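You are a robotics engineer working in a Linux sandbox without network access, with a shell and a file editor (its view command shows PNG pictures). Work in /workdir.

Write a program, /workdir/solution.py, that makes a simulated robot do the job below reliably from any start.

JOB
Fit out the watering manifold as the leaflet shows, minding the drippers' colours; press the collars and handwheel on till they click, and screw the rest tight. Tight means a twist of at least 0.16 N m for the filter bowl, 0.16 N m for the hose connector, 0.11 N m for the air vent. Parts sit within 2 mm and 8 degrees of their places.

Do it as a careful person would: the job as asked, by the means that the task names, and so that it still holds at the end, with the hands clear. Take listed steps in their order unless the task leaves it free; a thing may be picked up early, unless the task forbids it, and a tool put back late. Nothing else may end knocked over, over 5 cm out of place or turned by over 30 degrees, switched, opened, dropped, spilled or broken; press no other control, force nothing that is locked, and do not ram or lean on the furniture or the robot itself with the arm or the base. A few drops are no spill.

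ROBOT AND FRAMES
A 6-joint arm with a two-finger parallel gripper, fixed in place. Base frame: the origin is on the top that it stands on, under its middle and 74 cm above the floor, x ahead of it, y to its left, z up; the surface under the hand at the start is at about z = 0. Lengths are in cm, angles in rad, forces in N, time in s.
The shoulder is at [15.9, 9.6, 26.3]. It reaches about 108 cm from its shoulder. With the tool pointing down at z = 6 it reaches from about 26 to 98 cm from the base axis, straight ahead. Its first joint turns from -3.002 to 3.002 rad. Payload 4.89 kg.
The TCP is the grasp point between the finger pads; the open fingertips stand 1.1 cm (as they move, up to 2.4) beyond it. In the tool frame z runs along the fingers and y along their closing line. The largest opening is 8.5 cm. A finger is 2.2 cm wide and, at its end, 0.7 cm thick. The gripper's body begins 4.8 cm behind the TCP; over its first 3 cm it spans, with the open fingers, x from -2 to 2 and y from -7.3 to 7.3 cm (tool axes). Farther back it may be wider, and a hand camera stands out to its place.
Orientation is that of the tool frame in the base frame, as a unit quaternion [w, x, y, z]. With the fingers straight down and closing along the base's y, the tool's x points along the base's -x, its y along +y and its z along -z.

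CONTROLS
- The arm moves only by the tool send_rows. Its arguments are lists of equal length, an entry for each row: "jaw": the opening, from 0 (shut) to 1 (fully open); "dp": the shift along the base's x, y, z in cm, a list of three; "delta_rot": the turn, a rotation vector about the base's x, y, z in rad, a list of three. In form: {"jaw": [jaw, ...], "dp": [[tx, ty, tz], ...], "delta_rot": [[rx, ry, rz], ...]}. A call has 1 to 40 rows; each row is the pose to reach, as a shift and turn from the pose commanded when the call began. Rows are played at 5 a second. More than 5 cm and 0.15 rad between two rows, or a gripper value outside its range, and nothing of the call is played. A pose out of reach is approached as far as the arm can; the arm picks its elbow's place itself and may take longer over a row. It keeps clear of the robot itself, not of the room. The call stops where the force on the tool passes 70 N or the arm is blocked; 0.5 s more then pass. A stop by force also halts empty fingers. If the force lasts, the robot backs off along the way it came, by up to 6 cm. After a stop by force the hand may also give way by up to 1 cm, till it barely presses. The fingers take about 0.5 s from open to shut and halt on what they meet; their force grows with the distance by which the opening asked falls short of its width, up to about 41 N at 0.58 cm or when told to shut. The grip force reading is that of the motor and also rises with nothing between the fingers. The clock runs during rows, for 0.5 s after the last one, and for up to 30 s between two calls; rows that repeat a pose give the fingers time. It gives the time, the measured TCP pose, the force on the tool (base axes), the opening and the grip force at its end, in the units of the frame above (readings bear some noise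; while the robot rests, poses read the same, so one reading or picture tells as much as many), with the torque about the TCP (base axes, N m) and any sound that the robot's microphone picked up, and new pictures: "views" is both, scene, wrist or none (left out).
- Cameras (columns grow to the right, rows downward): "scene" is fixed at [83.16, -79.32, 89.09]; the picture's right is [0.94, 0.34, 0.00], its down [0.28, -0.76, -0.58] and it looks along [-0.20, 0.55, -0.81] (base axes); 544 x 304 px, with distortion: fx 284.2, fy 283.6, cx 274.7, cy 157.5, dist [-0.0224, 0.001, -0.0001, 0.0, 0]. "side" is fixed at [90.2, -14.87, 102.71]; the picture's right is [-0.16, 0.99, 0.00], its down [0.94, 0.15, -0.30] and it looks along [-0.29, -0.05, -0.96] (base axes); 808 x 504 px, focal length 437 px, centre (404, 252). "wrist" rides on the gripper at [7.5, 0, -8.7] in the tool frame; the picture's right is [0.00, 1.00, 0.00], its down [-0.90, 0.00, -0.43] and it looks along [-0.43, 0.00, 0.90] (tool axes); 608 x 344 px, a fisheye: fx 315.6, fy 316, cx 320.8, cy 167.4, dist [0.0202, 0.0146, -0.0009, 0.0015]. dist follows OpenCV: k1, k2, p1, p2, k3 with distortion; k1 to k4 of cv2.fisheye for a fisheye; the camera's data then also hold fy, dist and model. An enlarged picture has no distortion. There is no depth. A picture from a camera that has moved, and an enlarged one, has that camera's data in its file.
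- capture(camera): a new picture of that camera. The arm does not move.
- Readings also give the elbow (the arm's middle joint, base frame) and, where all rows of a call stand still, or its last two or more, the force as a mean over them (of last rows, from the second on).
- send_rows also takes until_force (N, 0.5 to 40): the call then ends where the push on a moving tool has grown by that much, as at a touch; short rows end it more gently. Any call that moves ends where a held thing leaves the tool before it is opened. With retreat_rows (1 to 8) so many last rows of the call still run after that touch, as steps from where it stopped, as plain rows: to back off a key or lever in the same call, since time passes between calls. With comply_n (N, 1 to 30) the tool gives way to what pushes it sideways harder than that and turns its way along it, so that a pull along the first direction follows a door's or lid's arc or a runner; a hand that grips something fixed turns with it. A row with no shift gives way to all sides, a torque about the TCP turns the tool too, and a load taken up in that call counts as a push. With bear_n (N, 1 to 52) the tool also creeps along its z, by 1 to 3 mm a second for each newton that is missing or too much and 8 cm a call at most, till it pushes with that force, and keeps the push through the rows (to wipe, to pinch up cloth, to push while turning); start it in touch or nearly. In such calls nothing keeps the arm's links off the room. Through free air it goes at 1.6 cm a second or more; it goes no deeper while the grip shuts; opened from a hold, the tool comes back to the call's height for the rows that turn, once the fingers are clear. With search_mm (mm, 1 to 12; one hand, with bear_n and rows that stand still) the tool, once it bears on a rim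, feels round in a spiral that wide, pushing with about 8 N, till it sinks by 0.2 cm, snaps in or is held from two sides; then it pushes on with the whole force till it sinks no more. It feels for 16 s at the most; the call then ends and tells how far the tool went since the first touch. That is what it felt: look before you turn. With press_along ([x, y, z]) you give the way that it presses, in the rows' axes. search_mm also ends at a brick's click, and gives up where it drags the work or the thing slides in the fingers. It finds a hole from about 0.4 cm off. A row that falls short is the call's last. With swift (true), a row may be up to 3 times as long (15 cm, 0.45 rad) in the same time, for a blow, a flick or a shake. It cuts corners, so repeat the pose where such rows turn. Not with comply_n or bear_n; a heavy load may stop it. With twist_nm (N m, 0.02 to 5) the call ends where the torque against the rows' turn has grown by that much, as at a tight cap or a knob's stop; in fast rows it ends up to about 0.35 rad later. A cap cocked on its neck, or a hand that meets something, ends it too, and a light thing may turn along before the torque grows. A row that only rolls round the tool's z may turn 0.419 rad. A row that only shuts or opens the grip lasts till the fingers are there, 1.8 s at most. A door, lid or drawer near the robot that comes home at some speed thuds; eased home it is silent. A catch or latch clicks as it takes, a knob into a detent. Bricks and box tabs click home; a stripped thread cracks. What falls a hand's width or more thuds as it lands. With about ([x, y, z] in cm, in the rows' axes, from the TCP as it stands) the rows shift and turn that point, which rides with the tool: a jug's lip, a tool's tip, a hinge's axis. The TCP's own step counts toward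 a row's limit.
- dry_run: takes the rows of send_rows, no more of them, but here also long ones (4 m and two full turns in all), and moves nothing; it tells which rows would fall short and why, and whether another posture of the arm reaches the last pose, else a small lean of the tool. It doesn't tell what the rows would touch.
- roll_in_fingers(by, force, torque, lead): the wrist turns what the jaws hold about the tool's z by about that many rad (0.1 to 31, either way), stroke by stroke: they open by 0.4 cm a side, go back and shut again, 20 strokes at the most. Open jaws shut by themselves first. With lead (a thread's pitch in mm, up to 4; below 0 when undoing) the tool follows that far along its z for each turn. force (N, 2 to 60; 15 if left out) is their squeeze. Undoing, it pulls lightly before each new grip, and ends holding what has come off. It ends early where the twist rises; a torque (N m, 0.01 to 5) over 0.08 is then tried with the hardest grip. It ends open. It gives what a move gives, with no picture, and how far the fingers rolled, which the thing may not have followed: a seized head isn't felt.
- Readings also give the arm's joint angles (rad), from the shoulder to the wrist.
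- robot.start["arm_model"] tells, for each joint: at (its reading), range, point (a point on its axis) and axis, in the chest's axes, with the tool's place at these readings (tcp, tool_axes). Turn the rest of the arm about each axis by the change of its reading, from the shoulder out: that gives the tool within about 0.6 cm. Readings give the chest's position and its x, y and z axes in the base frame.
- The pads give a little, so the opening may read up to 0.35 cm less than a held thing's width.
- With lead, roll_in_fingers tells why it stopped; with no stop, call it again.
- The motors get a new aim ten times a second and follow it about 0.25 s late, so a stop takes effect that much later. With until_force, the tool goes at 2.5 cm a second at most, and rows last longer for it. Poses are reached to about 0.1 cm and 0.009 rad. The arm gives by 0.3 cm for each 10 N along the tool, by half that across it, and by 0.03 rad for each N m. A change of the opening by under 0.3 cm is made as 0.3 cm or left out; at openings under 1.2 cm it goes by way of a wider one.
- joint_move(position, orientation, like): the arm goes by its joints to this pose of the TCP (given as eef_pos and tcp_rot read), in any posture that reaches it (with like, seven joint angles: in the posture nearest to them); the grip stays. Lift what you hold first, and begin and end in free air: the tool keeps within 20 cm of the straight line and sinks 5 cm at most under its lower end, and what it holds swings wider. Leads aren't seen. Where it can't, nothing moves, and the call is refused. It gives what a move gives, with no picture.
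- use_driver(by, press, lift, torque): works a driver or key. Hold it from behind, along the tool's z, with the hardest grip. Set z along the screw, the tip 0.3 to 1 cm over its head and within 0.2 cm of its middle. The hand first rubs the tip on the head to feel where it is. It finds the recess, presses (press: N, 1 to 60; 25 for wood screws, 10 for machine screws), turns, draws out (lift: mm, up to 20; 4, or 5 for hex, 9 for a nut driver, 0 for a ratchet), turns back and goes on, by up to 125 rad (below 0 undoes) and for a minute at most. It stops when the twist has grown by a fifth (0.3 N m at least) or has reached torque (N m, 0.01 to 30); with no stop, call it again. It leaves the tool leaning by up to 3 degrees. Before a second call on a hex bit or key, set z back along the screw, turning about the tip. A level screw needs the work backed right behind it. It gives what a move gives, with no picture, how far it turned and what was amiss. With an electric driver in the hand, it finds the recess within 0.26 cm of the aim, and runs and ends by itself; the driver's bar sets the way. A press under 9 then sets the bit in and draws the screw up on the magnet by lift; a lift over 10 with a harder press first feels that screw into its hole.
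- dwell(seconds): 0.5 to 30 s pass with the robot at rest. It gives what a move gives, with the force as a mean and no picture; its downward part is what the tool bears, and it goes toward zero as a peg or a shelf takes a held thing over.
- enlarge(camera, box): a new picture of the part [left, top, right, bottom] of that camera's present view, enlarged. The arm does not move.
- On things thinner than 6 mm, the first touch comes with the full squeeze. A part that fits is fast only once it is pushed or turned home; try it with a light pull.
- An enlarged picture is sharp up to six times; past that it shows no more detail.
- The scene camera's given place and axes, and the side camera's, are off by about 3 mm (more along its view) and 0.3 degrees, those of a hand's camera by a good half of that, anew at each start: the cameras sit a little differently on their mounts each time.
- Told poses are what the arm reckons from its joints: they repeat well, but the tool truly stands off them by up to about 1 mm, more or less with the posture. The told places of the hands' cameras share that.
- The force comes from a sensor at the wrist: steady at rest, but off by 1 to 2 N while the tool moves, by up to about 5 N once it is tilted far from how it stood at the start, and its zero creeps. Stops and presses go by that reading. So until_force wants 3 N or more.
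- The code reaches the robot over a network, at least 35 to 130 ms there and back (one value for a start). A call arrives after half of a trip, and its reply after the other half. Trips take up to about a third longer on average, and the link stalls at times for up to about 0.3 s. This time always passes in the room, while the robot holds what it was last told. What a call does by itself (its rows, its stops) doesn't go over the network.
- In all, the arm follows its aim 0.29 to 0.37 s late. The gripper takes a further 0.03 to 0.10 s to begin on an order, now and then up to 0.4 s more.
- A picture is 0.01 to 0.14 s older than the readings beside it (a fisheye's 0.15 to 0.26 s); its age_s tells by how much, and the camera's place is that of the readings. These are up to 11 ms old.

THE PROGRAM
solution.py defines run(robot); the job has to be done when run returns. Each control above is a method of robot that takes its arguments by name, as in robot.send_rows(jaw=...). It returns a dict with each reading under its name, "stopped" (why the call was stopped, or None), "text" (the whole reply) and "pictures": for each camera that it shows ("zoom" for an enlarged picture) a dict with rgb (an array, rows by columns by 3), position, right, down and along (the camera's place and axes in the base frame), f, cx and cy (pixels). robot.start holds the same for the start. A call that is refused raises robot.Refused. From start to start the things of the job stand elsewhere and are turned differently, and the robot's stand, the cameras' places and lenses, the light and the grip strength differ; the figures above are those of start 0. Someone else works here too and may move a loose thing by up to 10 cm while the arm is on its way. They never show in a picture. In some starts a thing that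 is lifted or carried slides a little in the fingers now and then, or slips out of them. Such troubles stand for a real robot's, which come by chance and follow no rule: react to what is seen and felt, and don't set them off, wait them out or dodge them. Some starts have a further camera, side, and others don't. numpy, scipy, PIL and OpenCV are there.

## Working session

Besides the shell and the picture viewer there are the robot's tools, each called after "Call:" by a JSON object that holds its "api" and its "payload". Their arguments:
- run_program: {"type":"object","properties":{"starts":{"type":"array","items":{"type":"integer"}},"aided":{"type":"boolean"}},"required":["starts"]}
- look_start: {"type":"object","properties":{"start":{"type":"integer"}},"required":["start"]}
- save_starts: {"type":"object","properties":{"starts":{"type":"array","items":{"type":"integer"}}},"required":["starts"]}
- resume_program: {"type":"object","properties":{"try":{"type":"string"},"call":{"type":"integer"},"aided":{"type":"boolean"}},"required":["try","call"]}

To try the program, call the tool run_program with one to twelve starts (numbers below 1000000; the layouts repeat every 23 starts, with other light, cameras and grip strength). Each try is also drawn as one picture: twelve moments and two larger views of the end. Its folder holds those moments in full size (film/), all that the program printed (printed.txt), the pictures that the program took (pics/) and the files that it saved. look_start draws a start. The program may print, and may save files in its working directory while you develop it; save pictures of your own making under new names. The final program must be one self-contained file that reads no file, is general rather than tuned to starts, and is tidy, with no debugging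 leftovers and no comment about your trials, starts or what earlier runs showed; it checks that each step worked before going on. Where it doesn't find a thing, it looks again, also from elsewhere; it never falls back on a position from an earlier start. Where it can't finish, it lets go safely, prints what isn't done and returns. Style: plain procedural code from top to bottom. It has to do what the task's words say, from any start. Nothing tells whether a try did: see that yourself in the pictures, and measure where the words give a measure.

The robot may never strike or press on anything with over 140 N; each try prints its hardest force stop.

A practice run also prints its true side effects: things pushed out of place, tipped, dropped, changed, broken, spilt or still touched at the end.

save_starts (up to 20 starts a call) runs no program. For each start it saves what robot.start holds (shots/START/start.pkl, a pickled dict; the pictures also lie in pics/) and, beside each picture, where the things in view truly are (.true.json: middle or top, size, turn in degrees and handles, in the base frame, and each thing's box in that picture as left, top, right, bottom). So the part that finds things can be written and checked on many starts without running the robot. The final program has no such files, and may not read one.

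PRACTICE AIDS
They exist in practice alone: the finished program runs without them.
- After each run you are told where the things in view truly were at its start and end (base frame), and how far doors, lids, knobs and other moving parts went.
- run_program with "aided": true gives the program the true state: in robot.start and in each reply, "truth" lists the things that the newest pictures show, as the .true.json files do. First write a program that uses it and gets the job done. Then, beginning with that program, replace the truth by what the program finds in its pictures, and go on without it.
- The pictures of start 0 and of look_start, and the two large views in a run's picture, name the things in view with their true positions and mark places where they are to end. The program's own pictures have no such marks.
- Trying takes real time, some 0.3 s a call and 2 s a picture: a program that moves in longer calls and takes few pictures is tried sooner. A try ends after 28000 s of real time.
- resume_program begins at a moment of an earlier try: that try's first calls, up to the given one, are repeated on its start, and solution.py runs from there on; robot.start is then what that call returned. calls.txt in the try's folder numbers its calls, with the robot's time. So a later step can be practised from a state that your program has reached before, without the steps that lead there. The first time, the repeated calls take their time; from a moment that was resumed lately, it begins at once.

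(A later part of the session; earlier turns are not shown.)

```bash
cd /workdir && cat src/d_arm.py
```

```text
# ---------------------------------------------------------------------------------------------
# The arm's kinematics and the room that it needs

def turns(axis, angles):
    cross, angles = np.cross(LEVEL, axis), np.asarray(angles, float)[..., None, None]
    return LEVEL + np.sin(angles) * cross + (1 - np.cos(angles)) * cross @ cross


def spun(rotations, vectors):
    return (rotations @ np.asarray(vectors, float)[..., None])[..., 0]


def hand_rotations(headings, tilts):
    """The hand pointing down with its camera looking along the heading, then tilted that way."""
    return turns(UP, headings) @ turns([0, -1, 0], tilts) @ np.diag([-1.0, 1, -1])


def heading_grid(tilts, count=24):
    """All pairs of these tilts and of evenly spread headings."""
    return (a.ravel() for a in np.meshgrid(np.linspace(-np.pi, np.pi, count, endpoint=False), tilts))


def link_poses(joints):
    """How each link has moved from its place at zero, and last the hand's pose."""
    rotation, origin, poses = LEVEL, np.zeros(3), []
    for k, (axis, point) in enumerate(zip(JOINT_AXES, JOINT_POINTS)):
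        step = turns(axis, joints[..., k])
        origin = origin + spun(rotation, point - step @ point)
        rotation = rotation @ step
        poses.append((rotation, origin))
    return poses + [(rotation @ TOOL_AT_ZERO[0], origin + rotation @ TOOL_AT_ZERO[1])]


def joints_for(rotations, points, wrist):
    """Joint angles for poses of the hand, NaN where out of reach. wrist is 1, or -1 for the flipped
    posture that reaches closer to the base."""
    centre = points - 24.2 * rotations[..., 2] - JOINT_POINTS[0]
    with np.errstate(invalid='ignore', divide='ignore'):
        base = np.arctan2(centre[..., 1], centre[..., 0]) - np.arcsin(13.4 / np.hypot(centre[..., 0], centre[..., 1]))
        centre, rotations = spun(turns(UP, -base), centre), turns(UP, -base) @ rotations
        swing = wrist * np.arccos(rotations[..., 1, 2])
        pitch = np.arctan2(-rotations[..., 0, 2], -rotations[..., 2, 2]) + np.pi * (wrist < 0)
        out, high = centre[..., 0] - 10 * np.cos(pitch), centre[..., 2] + 10 * np.sin(pitch)
        elbow = np.arccos((out ** 2 + high ** 2 - 42.5 ** 2 - 39.2 ** 2) / (2 * 42.5 * 39.2))
        shoulder = np.arctan2(out, high) - np.arctan2(39.2 * np.sin(elbow), 42.5 + 39.2 * np.cos(elbow))
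        rest = turns([1, 0, 0], swing) @ turns([0, -1, 0], pitch) @ rotations @ TOOL_AT_ZERO[0].T
        joints = np.stack([wrap(base), shoulder, elbow, shoulder + elbow - pitch, swing,
                           np.arctan2(rest[..., 0, 2], rest[..., 0, 0])], -1)
    within = ((joints > JOINT_LIMITS[0]) & (joints < JOINT_LIMITS[1])).all(-1, keepdims=True)
    return np.where(within, joints, np.nan)


def beads(start, end, radius, count):
    """A row of balls, each as x, y, z and radius."""
    return np.c_[np.linspace(start, end, count), np.full(count, radius)]


def hand_balls(gap):
    """Balls that enclose the fingers, the gripper's body and the camera, in the tool frame."""
    inner, tip = gap / 2, tip_length(gap)
    finger = [beads((-1.1, inner + y, tip - z), (1.1, inner + y, tip - z), 0, 3)
              for y, z in ((0, 0), (.7, 0), (.75, 2), (0, 3.8))]
    finger += [beads((0, inner + .65, tip - 1.6), (0, inner + .9, tip - 3.4), .75, 2),
               beads((-.7, inner + 2.1, tip - 5), (.7, inner + 2.1, tip - 5), 1.3, 2),
               beads((0, 4.6 + gap / 9, -8.2), (0, 2, -7), 2.3, 2)]
    finger = np.vstack(finger)
    return np.vstack([finger, finger * [1, -1, 1, 1], beads((0, 0, -11), (0, 0, -19), 4.6, 3),
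                      beads((-4.3, -1, -10.5), (-4.3, 1, -10.5), 2.3, 2), beads((7.9, 0, -10.4), (5, 0, -12), 3, 2)])


def part_balls(shape, pose):
    height, radius = height_of(shape), radius_of(shape)
    ends = to_world(pose, [(0, 0, min(radius, height) / 2), (0, 0, height - min(radius, height) / 2)])
    return beads(*ends, 1.12 * radius, 3)


def block(pose, low, high, radius=0.0):
    """An obstacle: a box in this frame, widened in x and y by a radius."""
    low, high = np.array(low, float), np.array(high, float)
    return pose[0], to_world(pose, (low + high) / 2), (high - low) / 2, radius


def pillar(pose, radius, height):
    return block(pose, (0, 0, 0), (0, 0, height), radius)


def envelope(shape):
    """A few cylinders, as radius and height, that together enclose a solid."""
    steps = []
    for r, z in SHAPES[shape][0][::-1]:
        if steps and r < steps[-1][0] + 0.22:
            steps[-1][0] = max(steps[-1][0], r)
        else:
            steps.append([r, z])
    return steps


def distances(points, blocks):
    """How far each point is from the nearest of these obstacles."""
    nearest = np.full(points.shape[:-1], np.inf)
    for rotation, middle, half, radius in blocks:
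        out = np.abs((points - middle) @ rotation) - half
        side = np.linalg.norm(np.maximum(out[..., :2], 0), axis=-1) + np.minimum(out[..., :2].max(-1), 0) - radius
        nearest = np.minimum(nearest, np.where((side > 0) & (out[..., 2] > 0), np.hypot(side, out[..., 2]),
                                               np.maximum(side, out[..., 2])))
    return nearest


def large_obstacles(job):
    """The robot's own stand and the leaflet, each with some room to spare."""
    base = standing((0, 0))
    blocks = [block(base, (-12, -21.5, 7), (15.5, 13.5, 11.2), 0.5), pillar(standing((0, -2)), 11.5, 8),
              pillar(standing((6, 0)), 8.5, 34), pillar(standing((-8.5, -16.7)), 3.5, 120)]
    if job.leaflet is not None:
        sheet = compose(job.leaflet, (turn([-LEAFLET[2], 0, 0]), LEAFLET[3] * UP))
        blocks.append(block(sheet, (-LEAFLET[0], 0, -1), (LEAFLET[0], 18, LEAFLET[1] + 0.5), 0.5))
    return blocks


def obstacles(job, but=None):
    """Everything that is known to stand on the table, but for one loose part."""
    blocks = large_obstacles(job) + [pillar(standing(xy), RACK[2], RACK[1]) for xy in job.rack]
    solids = [(part.shape, part.pose) for part in job.loose if part is not but]
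    blocks += [pillar(pose, radius_of(shape), height_of(shape)) for shape, pose in solids]
    if job.manifold is not None:
        blocks.append(block(job.manifold, (-BOARD[0], -BOARD[1], 0), BOARD))
        blocks += [block(job.manifold, (x - 0.4, y - 1.7, 0), (x + 0.4, y + 1.7, 2.4)) for x, y in CLIPS]
        blocks += [pillar(pose, *step) for shape, pose in manifold_solids(job) for step in envelope(shape)]
    return blocks


def clearance(joints, balls, blocks):
    """The least distance from the arm and the hand's balls to the obstacles and to the upper arm."""
    links = link_poses(joints)

    def placed(link, group):
        return group[:, :3] @ np.swapaxes(links[link][0], -1, -2) + links[link][1][..., None, :]
    groups = [(6, balls), (2, beads((6, 1, 68.8), (6, 15.8, 68.8), 6, 4)), (2, beads((6, .7, 74), (6, .7, 104), 5, 6)),
              (3, beads((6, -1.3, 108), (6, 12.7, 108), 5, 4)), (4, beads((5, 13.4, 108), (17, 13.4, 108), 5, 3)),
              (4, beads((16, 11.4, 108), (16, 15.4, 108), 5, 2))]
    points = np.concatenate([placed(*group) for group in groups], -2)
    radii = np.concatenate([group[:, 3] for _, group in groups])
    room = np.minimum(distances(points, blocks), points[..., 2]) - radii
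    upper = np.vstack([beads((6, 13.8, 26.3), (6, 13.8, 68.8), 7.2, 9), beads((6, 4, 26.3), (6, 15.8, 26.3), 7.8, 3)])
    apart = np.linalg.norm(points[..., None, :] - placed(1, upper)[..., None, :, :], axis=-1) - upper[:, 3]
    inner = np.arange(len(radii)) < len(balls)
    return np.minimum(room.min(-1), (apart.min(-1) - radii)[..., inner].min(-1))


def carried_balls(job):
    balls = hand_balls(job.gap)
    return balls if job.held is None else np.vstack([balls, part_balls(job.held.shape, job.held.pose)])


def ranked(job, rotations, stops, costs, balls, blocks, margin, wrists=(1, -1)):
    """The best of many ways to hold the hand: each is a rotation and a few points that it must reach.
    Gives the index of each and its joint angles at the first point. wrists are the preferred postures."""
    options = []
    for wrist in (1, -1):
        joints = joints_for(np.repeat(rotations[:, None], stops.shape[1], 1), stops, wrist)
        index = np.flatnonzero(np.isfinite(joints).all((1, 2)) & np.isfinite(costs))
        index = index[clearance(joints[index, -1], balls, blocks) > margin]
        room = clearance(joints[index], balls, blocks).min(1)
        first = joints[index, 0]
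        total = (costs[index] + 0.12 * np.abs(first - job.joints).sum(1) + 2.5 * (wrist * job.joints[4] < 0)
                 + 6 * (wrist not in wrists) + 1.5 * np.maximum(margin + 0.8 - room, 0))
        options += [(c, k, q) for c, k, q, r in zip(total, index, first, room) if r > margin]
    return [option[1:] for option in sorted(options, key=lambda option: option[0])]


def between(start, end, step=0.06):
    return np.linspace(start, end, 2 + int(np.abs(end - start).max() / step))


def rise(joints, height):
    """The joint angles along a straight lift of the hand."""
    rotation, point = link_poses(joints)[-1]
    lifts = np.linspace(0, height, 1 + int(np.ceil(height / 1.5)))
    path = joints_for(np.tile(rotation, (len(lifts), 1, 1)), point + lifts[:, None] * UP, np.sign(joints[4]))
    path[0] = joints
    return path


def stations(joints, heights, radii):
    """Joint angles with the hand upright above the table, with the base turned about as in joints."""
    found = []
    for swivel in (0, -0.4, 0.4, -0.9, 0.9):
        for height in heights:
            for radius in radii:
                point = JOINT_POINTS[0] * [1, 1, 0] + yawed(joints[0] + swivel) @ [radius, 13.4, height]
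                station = joints_for(hand_rotations(joints[0] + swivel + np.pi / 2, 0), point, np.sign(joints[4]))
                found.append(np.r_[station[:5], joints[5]])
    return [station for station in found if np.isfinite(station).all()]


def route(start, goal, balls, blocks):
    """A free path of joint angles: up, across and down again, by way of a station if need be."""
    def ends(joints):
        least = min(clearance(joints, balls, blocks) - 0.15, 1.0)
        paths = [rise(joints, height) for height in (0, 2, 4, 7, 10, 14, 19, 25)]
        paths = [path for path in paths if np.isfinite(path).all()]
        rooms = [clearance(path, balls, blocks) for path in paths]
        return [(path, room[-1]) for path, room in zip(paths, rooms) if room.min() > least]

    def free(a, b, margin):
        return clearance(between(a, b, 0.03), balls, blocks).min() > margin
    ups, downs = ends(start), ends(goal)
    for margin in (2.0, 0.6):
        tops, feet = ([path for path, room in paths if room > margin] for paths in (ups, downs))
        for up, down in sorted(((a, b) for a in tops for b in feet), key=lambda p: len(p[0]) + len(p[1])):
            if free(up[-1], down[-1], margin):
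                return np.vstack([up, between(up[-1], down[-1]), down[::-1]])
        for via in [s for q in (start, goal, (start + goal) / 2) for s in stations(q, (22, 36), (32, 48))]:
            up = next((path for path in tops if free(path[-1], via, margin)), None)
            down = up is not None and next((path for path in feet if free(via, path[-1], margin)), False)
            if down is not False:
                return np.vstack([up, between(up[-1], via), between(via, down[-1]), down[::-1]])
    return None


# ---------------------------------------------------------------------------------------------
# Moving

def note(job, reply):
    """Keep the readings of a reply."""
    quaternion = unit(np.array(reply['tcp_rot'], float))
    cross = np.cross(LEVEL, quaternion[1:])
    job.hand = (LEVEL + 2 * quaternion[0] * cross + 2 * cross @ cross, np.array(reply['eef_pos'], float))
    job.joints = np.delete(reply['joint angles'], 2)
    job.gap, job.squeeze = reply['finger_gap'], reply['gripper_force']
    job.heard += str(reply.get('heard') or '')
    if reply.get('heard'): log('      heard', reply['heard'], reply['time_s'])  #dbg
    if reply.get('stopped') and 'by as much as' not in reply['stopped'] and 'twist at' not in reply['stopped']: log('      stopped', reply['stopped'], reply['time_s'], job.hand[1])  #dbg
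    job.force = np.array(reply.get('mean force') or reply['wrist_force'], float)
    return reply


def send(job, shifts, rotations=None, **options):
    """Play rows of shifts and turns from the present pose, with the opening last asked."""
    rotations = np.zeros((len(shifts), 3)) if rotations is None else rotations
    return note(job, job.robot.send_rows(jaw=[job.opening / FULL_OPENING] * len(shifts),
                                         dp=np.asarray(shifts, float).tolist(),
                                         delta_rot=np.asarray(rotations, float).tolist(), **options))


def shift(job, by, step=2.0, rest=1, **options):
    """Move the hand in a straight line, by at most step in each row, and rest there for some rows."""
    count = max(1, int(np.ceil(np.linalg.norm(by) / step)))
    return send(job, np.minimum(np.arange(1, count + rest + 1) / count, 1)[:, None] * by, **options)


def set_opening(job, opening):
    job.opening = min(opening, FULL_OPENING)
    return shift(job, np.zeros(3), rest=2)


def settle(job, pose, tolerance=0.03):
    """Bring the hand to a pose that is close by, and correct it until it is there."""
    for _ in range(5):
        by, rotation = pose[1] - job.hand[1], turn_vector(pose[0] @ job.hand[0].T)
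        if np.linalg.norm(by) < tolerance and np.linalg.norm(rotation) < 0.2 * tolerance:
            return
        count = int(max(np.linalg.norm(by) / 2, np.linalg.norm(rotation) / 0.1)) + 1
        shares = np.minimum(np.arange(1, count + 2) / count, 1)[:, None]
        if send(job, shares * by, shares * rotation)['stopped']:
            break
    if np.linalg.norm(pose[1] - job.hand[1]) > tolerance + 0.2:
        raise Setback('the hand does not get to its place')


def rows_along(path):
    """The hand's poses along a path of joint angles, as far apart as a row may be."""
    rotations, points = link_poses(np.vstack([between(a, b, 0.008) for a, b in zip(path, path[1:])]))[-1]
    cosines = (np.einsum('nij,nij->n', rotations[1:], rotations[:-1]) - 1) / 2
    lengths = np.maximum(np.linalg.norm(np.diff(points, axis=0), axis=1) / 3.6, np.arccos(np.minimum(cosines, 1)) / 0.125)
    covered = np.r_[0, np.cumsum(lengths)]
    marks = np.linspace(0, covered[-1], 2 + int(covered[-1]))[1:]
    return [(rotations[k], points[k]) for k in np.searchsorted(covered, marks - 1e-9)]


def turns_from_hand(job, poses):
    """The turns from the hand's present pose to these poses, as rotation vectors without jumps."""
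    vectors = [np.zeros(3)]
    for rotation, _ in poses:
        vector = turn_vector(rotation @ job.hand[0].T)
        vectors.append(min(vector, vector - 2 * np.pi * unit(vector), key=lambda v: np.linalg.norm(v - vectors[-1])))
    return np.array(vectors[1:])


def in_reach(job, poses):
    """Whether the robot itself finds that it can pass through these poses."""
    poses = [poses[k] for k in np.unique(np.linspace(0, len(poses) - 1, 40).round().astype(int))]
    try:
        reply = job.robot.dry_run(jaw=[job.opening / FULL_OPENING] * len(poses),
                                  dp=[(point - job.hand[1]).tolist() for _, point in poses],
                                  delta_rot=turns_from_hand(job, poses).tolist())
    except job.robot.Refused as refusal:
        log('dry refused', refusal)  #dbg
        return False
    if 'fall short' in reply['text']: log('dry', job.joints, poses[-1][1], len(poses), reply['text'][-330:])  #dbg
    return 'fall short' not in reply['text']


def check_hold(job):
    if job.held is not None and (job.gap < 0.5 or job.squeeze < 1.5):
        part, job.held = job.held, None
        job.lost = job.hand[1] * [1, 1, 0]
        raise Setback(f'the {part.kind} has left the fingers')


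def follow(job, poses):
    poses = poses + poses[-1:]
    while poses:
        rotations = turns_from_hand(job, poses[:40])
        count = np.argmax(np.r_[np.linalg.norm(rotations, axis=1) > 2.8, True])
        reply = send(job, [point - job.hand[1] for _, point in poses[:count]], rotations[:count])
        check_hold(job)
        if reply['stopped'] or np.linalg.norm(job.hand[1] - poses[count - 1][1]) > 1.2:
            raise Setback(f"the arm has stopped on its way: {reply['stopped']}")
        poses = poses[count:]


def travel(job, goal, onward=()):
    """Go to these joint angles along a free path, if there is one and if the poses that are to follow
    are in reach too. Tells whether the arm went."""
    if goal[4] * job.joints[4] < 0:
        flip_wrist(job)
    path = route(job.joints, goal, carried_balls(job), obstacles(job))
    if path is None or not in_reach(job, rows_along(path) + list(onward)):
        return False
    follow(job, rows_along(path))
    return True


def flip_wrist(job):
    """Change between the two postures of the wrist, high above the table."""
    balls, blocks, wrist = carried_balls(job), obstacles(job), np.sign(job.joints[4])
    for start in stations(job.joints * [1, 1, 1, 1, 1, 0], (25, 22), (30, 36)):
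        rotation, point = link_poses(start)[-1]
        end = np.r_[joints_for(hand_rotations(start[0] + np.pi / 2, 0), point, -wrist)[:5], 0]
        shares = np.linspace(0, 1, 41)[:, None]
        path = start + shares * (end - start) - 0.25 * np.sin(np.pi * shares) * [0, 1, 0, 0, 0, 0]
        if not np.isfinite(end).all() or clearance(path, balls, blocks).min() < 2 or not travel(job, start):
            continue
        for joints in path[[12, 20, 28, 40]]:
            rotation, point = link_poses(joints)[-1]
            half = turn_vector(rotation) / 2
            quaternion = np.r_[np.cos(np.linalg.norm(half)), np.sin(np.linalg.norm(half)) * unit(half)]
            note(job, job.robot.joint_move(position=point.tolist(), orientation=quaternion.tolist(),
                                           like=np.insert(joints, 2, 0).tolist()))
            check_hold(job)
        if job.joints[4] * wrist < 0:
            return
    raise Setback('the wrist cannot change its posture')


def go_best(job, rotations, stops, costs, balls, blocks, margin, wrists=(1, -1)):
    """Travel to the first point of the best way that proves feasible. Gives its index, or None."""
    for index, joints in ranked(job, rotations, stops, costs, balls, blocks, margin, wrists)[:25]:
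        if travel(job, joints, [(rotations[index], point) for point in stops[index, 1:]]):
            return index
    return None


# ---------------------------------------------------------------------------------------------
# Looking

def look(job):
    """A new view of the hand's camera."""
    reply = job.robot.capture(camera='wrist')
    view = make_view(reply['pictures']['wrist'], job.hand, job.gap)
    remount(view, job.mount)
    return view


def look_closely(job, view, point, radius):
    """An enlarged view of what lies within a radius of this point."""
    half = np.clip(radius * pixels_per_cm(view, point), 50, 165)
    middle = np.clip(project(view, point), half, np.array(view.size) - half)
    reply = job.robot.enlarge(camera='wrist', box=np.r_[middle - half, middle + half].astype(int).tolist())
    close = make_view(reply['pictures']['zoom'], job.hand, job.gap)
    remount(close, job.mount)
    close.wood = view.wood
    return close


def look_at(job, point, distance, heading=None, tilt=0.0, wrists=(1, -1)):
    """Take the camera to where it sees this point from that far, with this heading and tilt if it can."""
    headings, tilts = heading_grid((0, 0.25, -0.25, 0.5, -0.5, 0.75, -0.75))
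    rotations = hand_rotations(headings, tilts)
    eyes = point - distance * rotations @ unit(np.array([-0.36, 0, 1]))
    costs = 2.5 * np.abs(tilts - tilt) + (0 if heading is None else 1.5 * np.abs(wrap(headings - heading)))
    sight = np.linspace(eyes, np.tile(point, (len(eyes), 1)), 20)[:-2]
    costs += 5 * (distances(sight, large_obstacles(job)).min(0) < 0.5)
    stops = (eyes - rotations @ CAMERA_AT)[:, None]
    balls = np.vstack([carried_balls(job), hand_balls(FULL_OPENING)])
    if go_best(job, rotations, stops, costs, balls, obstacles(job), 2, wrists) is None:
        raise Setback('the camera cannot get to its place')
    if job.held is None and job.opening < FULL_OPENING:
        set_opening(job, FULL_OPENING)
    return look(job)
```

```bash
cd /workdir && sed -n 1,300p src/e_job.py
```

```text
# ---------------------------------------------------------------------------------------------
# Getting to know the table

def yaw_of(pose):
    return np.arctan2(pose[0][1, 0], pose[0][0, 0])


def find_manifold(job):
    """Find the manifold and the leaflet behind it, from the fixed cameras and then from above."""
    views = [make_view(picture) for name, picture in job.robot.start['pictures'].items() if name != 'wrist']
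    found = [spot_manifold(view, (45, 0), 60) + (view,) for view in views]
    pose, quality, view = max(found, key=lambda f: f[1])
    guesses = [pose[1]] * (quality > 0.3) + [(60 * np.cos(a), 60 * np.sin(a), 0) for a in (0, -0.6, 0.6, -1.2, 1.2)]
    for k, guess in enumerate(guesses):
        heading = yaw_of(pose) + np.pi / 2 if k == 0 and quality > 0.3 else np.arctan2(guess[1], guess[0])
        view = look_at(job, guess + 6 * yawed(heading)[:, 0], 50, heading, wrists=(1,))
        seen, fitness = spot_manifold(view, guess, 30)
        if fitness > 0.35:
            job.manifold = seen
            job.leaflet, fitness = spot_leaflet(view, seen)
            log('found', seen[1], yaw_of(seen), job.leaflet[1], fitness)  #dbg
            return
    raise Setback('the manifold is nowhere to be seen')


def calibrate_camera(job):
    """Measure the manifold from all sides, which also tells how the camera sits on the hand."""
    views, yaw = [], yaw_of(job.manifold)
    for x, side in ((-4, 0.1), (-3, 1.1), (3, 2.0), (4, 3.0)):
        views.append(look_at(job, to_world(job.manifold, (x, 0, 4)), 24, yaw + side))
    job.manifold, change = calibrate(views, fit_manifold(views[1], job.manifold)[0], manifold_model())
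    job.mount = job.mount + change
    log('calibrated', job.manifold[1], yaw_of(job.manifold), job.mount)  #dbg


def missing(job, kind):
    return sum(part.kind == kind for part in job.loose) < job.wanted[kind]


def forget(job, point, reach):
    job.loose = [part for part in job.loose if np.linalg.norm(middle_of(part.shape, part.pose) - point) > reach]


def remember(job, part):
    forget(job, middle_of(part.shape, part.pose), 1.8)
    job.loose.append(part)


def standing_parts(job, view, kinds, middle, span):
    """What looks like upright parts of these kinds, beside the manifold; the best first."""
    hidden = large_obstacles(job) + [block(job.manifold, (-BOARD[0], -BOARD[1], 0), BOARD[:2] + (3.4,))]
    hidden += [pillar(pose, radius_of(shape), height_of(shape)) for shape, pose in manifold_solids(job)]
    return sorted((part for kind in kinds for part in spot(view, kind, middle, span, hidden)), key=lambda p: -p.merit)


def is_new(job, part):
    return all(np.linalg.norm((middle_of(p.shape, p.pose) - part.pose[1])[:2]) > 2 for p in job.loose)


def take_stock(job, close, middle):
    """Add the upright parts that a close view shows to the list. Tells whether there were new ones."""
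    count = len(job.loose)
    for part in standing_parts(job, close, [kind for kind in KINDS if job.wanted[kind]], middle, 14):
        if part.merit > SURE and is_new(job, part):
            remember(job, part)
            (job.rack if part.shape == 'dripper' else job.spots).append(part.pose[1] * [1, 1, 0])
    return len(job.loose) > count


def scan(job, view, middle):
    """Look closely wherever a view hints at an upright part that is still missing."""
    hints = standing_parts(job, view, [kind for kind in KINDS if missing(job, kind)], middle, 36)
    for _ in range(5):
        hints = [hint for hint in hints if hint.merit > 0.42 and missing(job, hint.kind) and is_new(job, hint)]
        if not hints:
            return
        places = np.array([middle_of(hint.shape, hint.pose) for hint in hints])
        near = places[np.linalg.norm(places - places[0], axis=1) < 12]
        middle = places[0] + np.clip(near.mean(0) - places[0], -4, 4)
        take_stock(job, look_closely(job, view, middle, 10), middle)
        hints = [hint for hint, place in zip(hints, places) if np.linalg.norm(place - middle) > 7]


def examine(job, kind, point):
    """Look at a place from three sides. Gives the part of this kind that lies there, or None."""
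    heading = yaw_of(job.hand) + np.pi
    views = [look_closely(job, look_at(job, point, 25, heading + 2.1 * k, 0.25), point, 7) for k in range(3)]
    part = locate(job, views, kind, point)
    log('  examined', kind, middle_of(part.shape, part.pose), 'lean', round(lean_of(part.pose), 2), round(part.merit, 2), to_local(job.manifold, middle_of(part.shape, part.pose)))  #dbg
    return part if part.merit > 0.5 else None


def scan_for_fallen(job, view, middle, kind):
    """Look closely wherever a part that has fallen may lie in a view: at its colour, and between the pipes."""
    shape, image = KINDS[kind][0], likeness(view, kind).copy()
    for other, pose in manifold_solids(job) + [(part.shape, part.pose) for part in job.loose]:
        cv2.fillConvexPoly(image, cv2.convexHull(project(view, to_world(pose, 1.1 * skin(other))).astype(np.int32)), 0)
    places = colour_patches(view, image, shape, middle, 26, 1.4, large_obstacles(job))[:12]
    places = sorted(places, key=lambda place: np.linalg.norm(place - middle))[:5]
    nooks = to_world(job.manifold, [STEPS[len(job.fitted)][1] + (4,)] + [(x, 0.3, 2) for x in (-9.5, -4, 1.5, 7)])
    places += [nook for nook in nooks[in_sight(view, nooks)] if np.linalg.norm(nook - middle) < 18]
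    hints = []
    for place in places:
        hints.append(locate(job, [look_closely(job, view, place, 7)], kind, place))
        log('  suspect', place, round(hints[-1].merit, 2))  #dbg
        if hints[-1].merit > 0.8:
            break
    for hint in sorted(hints, key=lambda p: -p.merit)[:2]:
        part = examine(job, kind, middle_of(shape, hint.pose)) if hint.merit > 0.5 else None
        if part is not None:
            return remember(job, part)


def survey(job, kind=None):
    """Look the table over, from ever more places, until all the parts are known, or all of one kind."""
    around = [(26, 0), (-30, 2), (-30, -10), (-36, 16), (28, 14), (26, -14), (0, -14), (0, 4), (-45, 0), (42, 0)]
    places = list(to_world(job.manifold, [xy + (0,) for xy in around]))
    if job.lost is not None:
        places = [job.lost] * 2 + sorted(places, key=lambda place: np.linalg.norm(place - job.lost))
    for k, point in enumerate(places):
        if not any(missing(job, other) for other in KINDS if kind in (None, other)):
            break
        try:
            view = look_at(job, point, 40, yaw_of(job.hand) if k == 1 and job.lost is not None else None)
            scan(job, view, point)
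            if kind is not None and missing(job, kind):
                scan_for_fallen(job, view, point, kind)
        except Setback as setback:
            log('survey', point, setback)  #dbg
            continue
    job.lost = None


# ---------------------------------------------------------------------------------------------
# Taking a part

def upright_grip(shape):
    """The pose of a part in the hand when it is held as it should be."""
    height, depth, width = GRIPS[shape]
    return np.diag([-1.0, 1, -1]), UP * (tip_length(width) - depth + height)


def slanting_grasps(part, floor):
    """Ways to take a part in any attitude with the fingers above this floor: the hand's rotations, its
    TCP's places, and what each way costs.

    For each rotation the pads are laid where they hold the longest stretch of the part, and so that
    they will not reach below its foot once it is upright."""
    shape, axis, height = part.shape, part.pose[0][:, 2], height_of(part.shape)
    headings, tilts = heading_grid(np.linspace(-0.96, 0.96, 13), 72)
    rotations = hand_rotations(headings + np.arctan2(axis[1], axis[0]), tilts)
    ax, ay, az = (axis @ rotations).T[..., None]
    crooked, slant = np.abs(ay) > 0.2, np.arccos(np.clip(-az, -1, 1))
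    level, aside, depth = (a.ravel() for a in np.meshgrid(np.linspace(0.1, 0.9, 9) * height, np.linspace(-0.8, 0.8, 5),
                                                          (0.2, 0.35, 0.55, 0.8, 1.2)))
    lowest = part.pose[1][2] + level * axis[2] - 1.1 * np.abs(np.sin(tilts))[:, None] \
        - aside * rotations[:, 2, :1] + depth * rotations[:, 2, 2:]
    ends = [level - aside * ax + side * 1.1 * np.abs(ax) + (depth - back) * az for side in (-1, 1) for back in (0, 3)]
    zs, profile = np.linspace(0, height, 21), np.array(SHAPES[shape][0])
    radii = np.interp(zs, profile[:, 1] + 1e-6 * np.arange(len(profile)), profile[:, 0])
    widest = (radii * (zs >= np.min(ends, 0)[..., None] - 0.1) * (zs <= np.max(ends, 0)[..., None] + 0.1)).max(-1)
    along = zs - level[:, None]
    on_pad = (np.abs(aside[:, None] + along * ax[..., None]) < 0.96) & (along * az[..., None] < depth[:, None] - 0.14)
    hold = np.where(crooked, 1.2 * on_pad.mean(-1), (on_pad & (radii > widest[..., None] - 0.1)).sum(-1) * height / 20)
    merits = (np.minimum(hold, 1.2) + 0.1 * widest - 0.15 * np.abs(aside) - 0.1 * np.abs(depth - 0.6)
              - 0.06 * np.abs(level - np.where(crooked, height / 2, GRIPS[shape][0])))
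    merits[(lowest < floor + 0.2) | (hold < 0.3) | (~crooked & (slant < MOST_TILT) & (np.min(ends, 0) < 0.2))] = -np.inf
    best = merits.argmax(1)
    across = ay[:, 0] * (height / 2 - level[best])
    points = part.pose[1] + level[best, None] * axis - spun(rotations, np.c_[aside[best], -across, 2.35 - depth[best]])
    costs = 3 * np.maximum(slant[:, 0], np.abs(tilts)) + 6 * np.abs(ay[:, 0]) * ~crooked[:, 0] + 2 * (1.3 - merits.max(1))
    return rotations, points, np.where(crooked[:, 0], 20 + 3 * np.abs(tilts) - 5 * merits.max(1), costs)


def grasps(part):
    """Groups of ways to take a part, the better first: rotations, places, costs, and the opening."""
    shape, width = part.shape, 2 * radius_of(part.shape)
    if lean_of(part.pose) < 0.1:
        for count, spare in ((24, 1.8), (72, 1.1)):
            rotations, points = upright_ways(upright_grip(shape), [part.pose[1]], 0, count)
            yield rotations, points[:, 0], np.zeros(count), GRIPS[shape][2] + spare
    ways = [slanting_grasps(part, floor) for floor in (0, BOARD[2], RACK[1] + 0.2)]
    rotations, points, costs = (np.concatenate(column) for column in zip(*ways))
    for low, high, opening in ((0, 4, width + 1.4), (0, 4, width + 0.7), (4, 12, width + 1.2), (4, 12, width + 0.4),
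                               (12, 30, size_of(shape) + 1.0), (12, 30, size_of(shape) + 0.2)):
        chosen = (costs >= low) & (costs < high)
        if opening <= FULL_OPENING:
            yield rotations[chosen], points[chosen], costs[chosen], opening


def approach(job, part, wrists):
    """Bring the open hand to a part. Gives the pose in which to take it."""
    blocks = obstacles(job, but=part)
    for rotations, points, costs, opening in grasps(part):
        stops = points[:, None] - rotations[:, None, :, 2] * np.array([STAND_OFF, 3, 1.2, 0])[:, None]
        if opening < job.opening - 0.5:
            set_opening(job, opening)
        index = go_best(job, rotations, stops, costs, hand_balls(opening), blocks, 0.05, wrists)
        if index is not None:
            set_opening(job, opening)
            log('  approach', round(costs[index], 1), round(opening, 1))  #dbg
            return rotations[index], points[index]
    job.loose = [other for other in job.loose if np.linalg.norm(other.pose[1] - part.pose[1]) > 12]
    job.lost = part.pose[1] * [1, 1, 0]
    raise Setback(f'there is no free way to the {part.kind}')


def find_again(job, part):
    """Look closely at a part before it is taken. Gives how far it is from where it was thought to be,
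    or None where things are not as they were."""
    middle = middle_of(part.shape, part.pose)
    close = look_closely(job, look(job), middle, 10)
    news = take_stock(job, close, middle)
    forget(job, middle, 0.1)
    screens = solids_near(job, middle)
    seen, other = (shifted(close, part.kind, pose, (0.7, 0.7, 0), screens) for pose in (part.pose, flipped(part.shape, part.pose)))
    log('  again', round(seen.merit, 2), round(other.merit, 2), seen.pose[1] - part.pose[1], news)  #dbg
    if seen.merit < 0.5 or (other.merit > seen.merit and part.shape not in REVERSIBLE and lean_of(part.pose) < 0.1):
        job.lost = middle * [1, 1, 0]
        if max(seen.merit, other.merit) > 0.4 and not news:
            seen = examine(job, part.kind, middle)
            job.loose += [seen] * (seen is not None)
        return None
    remember(job, seen)
    return None if news else seen.pose[1] - part.pose[1]


def grip(job, part, pose):
    """Go down round a part, close the fingers and lift it a little."""
    shape, middle, back = part.shape, middle_of(part.shape, part.pose), STAND_OFF * pose[0][:, 2]
    settle(job, (pose[0], pose[1] - back), 0.06)
    reply = shift(job, pose[1] - job.hand[1], 0.5, until_force=6)
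    forget(job, middle, 1.0)
    if reply['stopped'] and np.linalg.norm(pose[1] - job.hand[1]) > 0.3:
        shift(job, pose[1] - back - job.hand[1], 1.0)
        job.lost = middle * [1, 1, 0]
        raise Setback(f'the fingers have met something beside the {part.kind}')
    if not reply['stopped']:
        settle(job, pose, 0.06)
    axis, opening = part.pose[0][:, 2] @ job.hand[0], job.opening
    square = abs(axis[1]) < 0.25
    set_opening(job, SEAL_SQUEEZED if shape == 'filter seal' else 0)
    log('  gripped', part.kind, part.pose[1], 'gap', job.gap, job.squeeze, job.force, 'tilt', round(np.pi - lean_of(job.hand), 2), 'axis', axis, job.joints[4])  #dbg
    if job.gap < 0.5 or job.squeeze < 1.5:
        set_opening(job, opening)
        shift(job, -back, 1.0)
        job.lost = middle * [1, 1, 0]
        raise Setback(f'the fingers have not closed on the {part.kind}')
    in_hand = pointing(shape, to_local(job.hand, middle) * [1, 0, 1], unit(axis * [1, not square, 1]))
    job.held = Record(kind=part.kind, shape=shape, pose=in_hand, square=square, width=job.gap, tries=0)
    if np.linalg.norm(in_hand[1] - upright_grip(shape)[1]) > 0.25 and (shape != 'dripper' or not square):
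        job.held.tries = MOST_TRIES
    if shape != 'filter seal' and abs(job.gap - GRIPS[shape][2] + 0.1) > 0.3:
        job.held.tries = MOST_TRIES
    shift(job, 2.2 * UP, 0.8)
    check_hold(job)


def held_pose(job):
    return compose(job.hand, job.held.pose)


def foot_height(job):
    return held_pose(job)[1][2]


def let_go(job):
    """Open the fingers and draw the hand back."""
    held, job.held = job.held, None
    set_opening(job, max(held.width, GRIPS[held.shape][2]) + 0.9)
    top = to_world(held.pose, height_of(held.shape) * UP)[2]
    shift(job, -max(tip_length(job.gap) - top + 2.8, 4) * job.hand[0][:, 2], 1.0)


def in_hand_tilt(in_hand):
    """How far the hand has to be tilted for a part that it holds to stand upright."""
    return np.arctan2(-in_hand[0][0, 2], -in_hand[0][2, 2])


def upright_ways(in_hand, feet, yaw, count=24):
    """Ways to hold a part upright with its foot at each of these points: the hand's rotations and places."""
    rotations = hand_rotations(np.linspace(-np.pi, np.pi, count, endpoint=False) + yaw, in_hand_tilt(in_hand))
    return rotations, np.asarray(feet) - (rotations @ in_hand[1])[:, None]


def can_be_fitted(held):
    """Whether a part is held well enough to be fitted; a thread needs it on the hand's axis."""
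    tilt = abs(in_hand_tilt(held.pose))
    if held.shape in TIGHT:
        return held.tries < MOST_TRIES and tilt < 0.06 and abs(held.pose[1][0]) < 0.2
    return held.tries < MOST_TRIES and tilt < (MOST_TILT if held.shape == 'dripper' else 0.12)


def free_spots(job, shape):
    """Free places, among those where parts have stood, that are easy to reach from all sides; the best first."""
    known = np.array(job.spots + job.rack + [job.manifold[1]])
    spots = np.unique(np.round((known + known[:, None]).reshape(-1, 3) / 6), axis=0) * 3
    room = np.min([distances(spots + z * UP, obstacles(job)) for z in (0.5, 8)], axis=0) - radius_of(shape)
```

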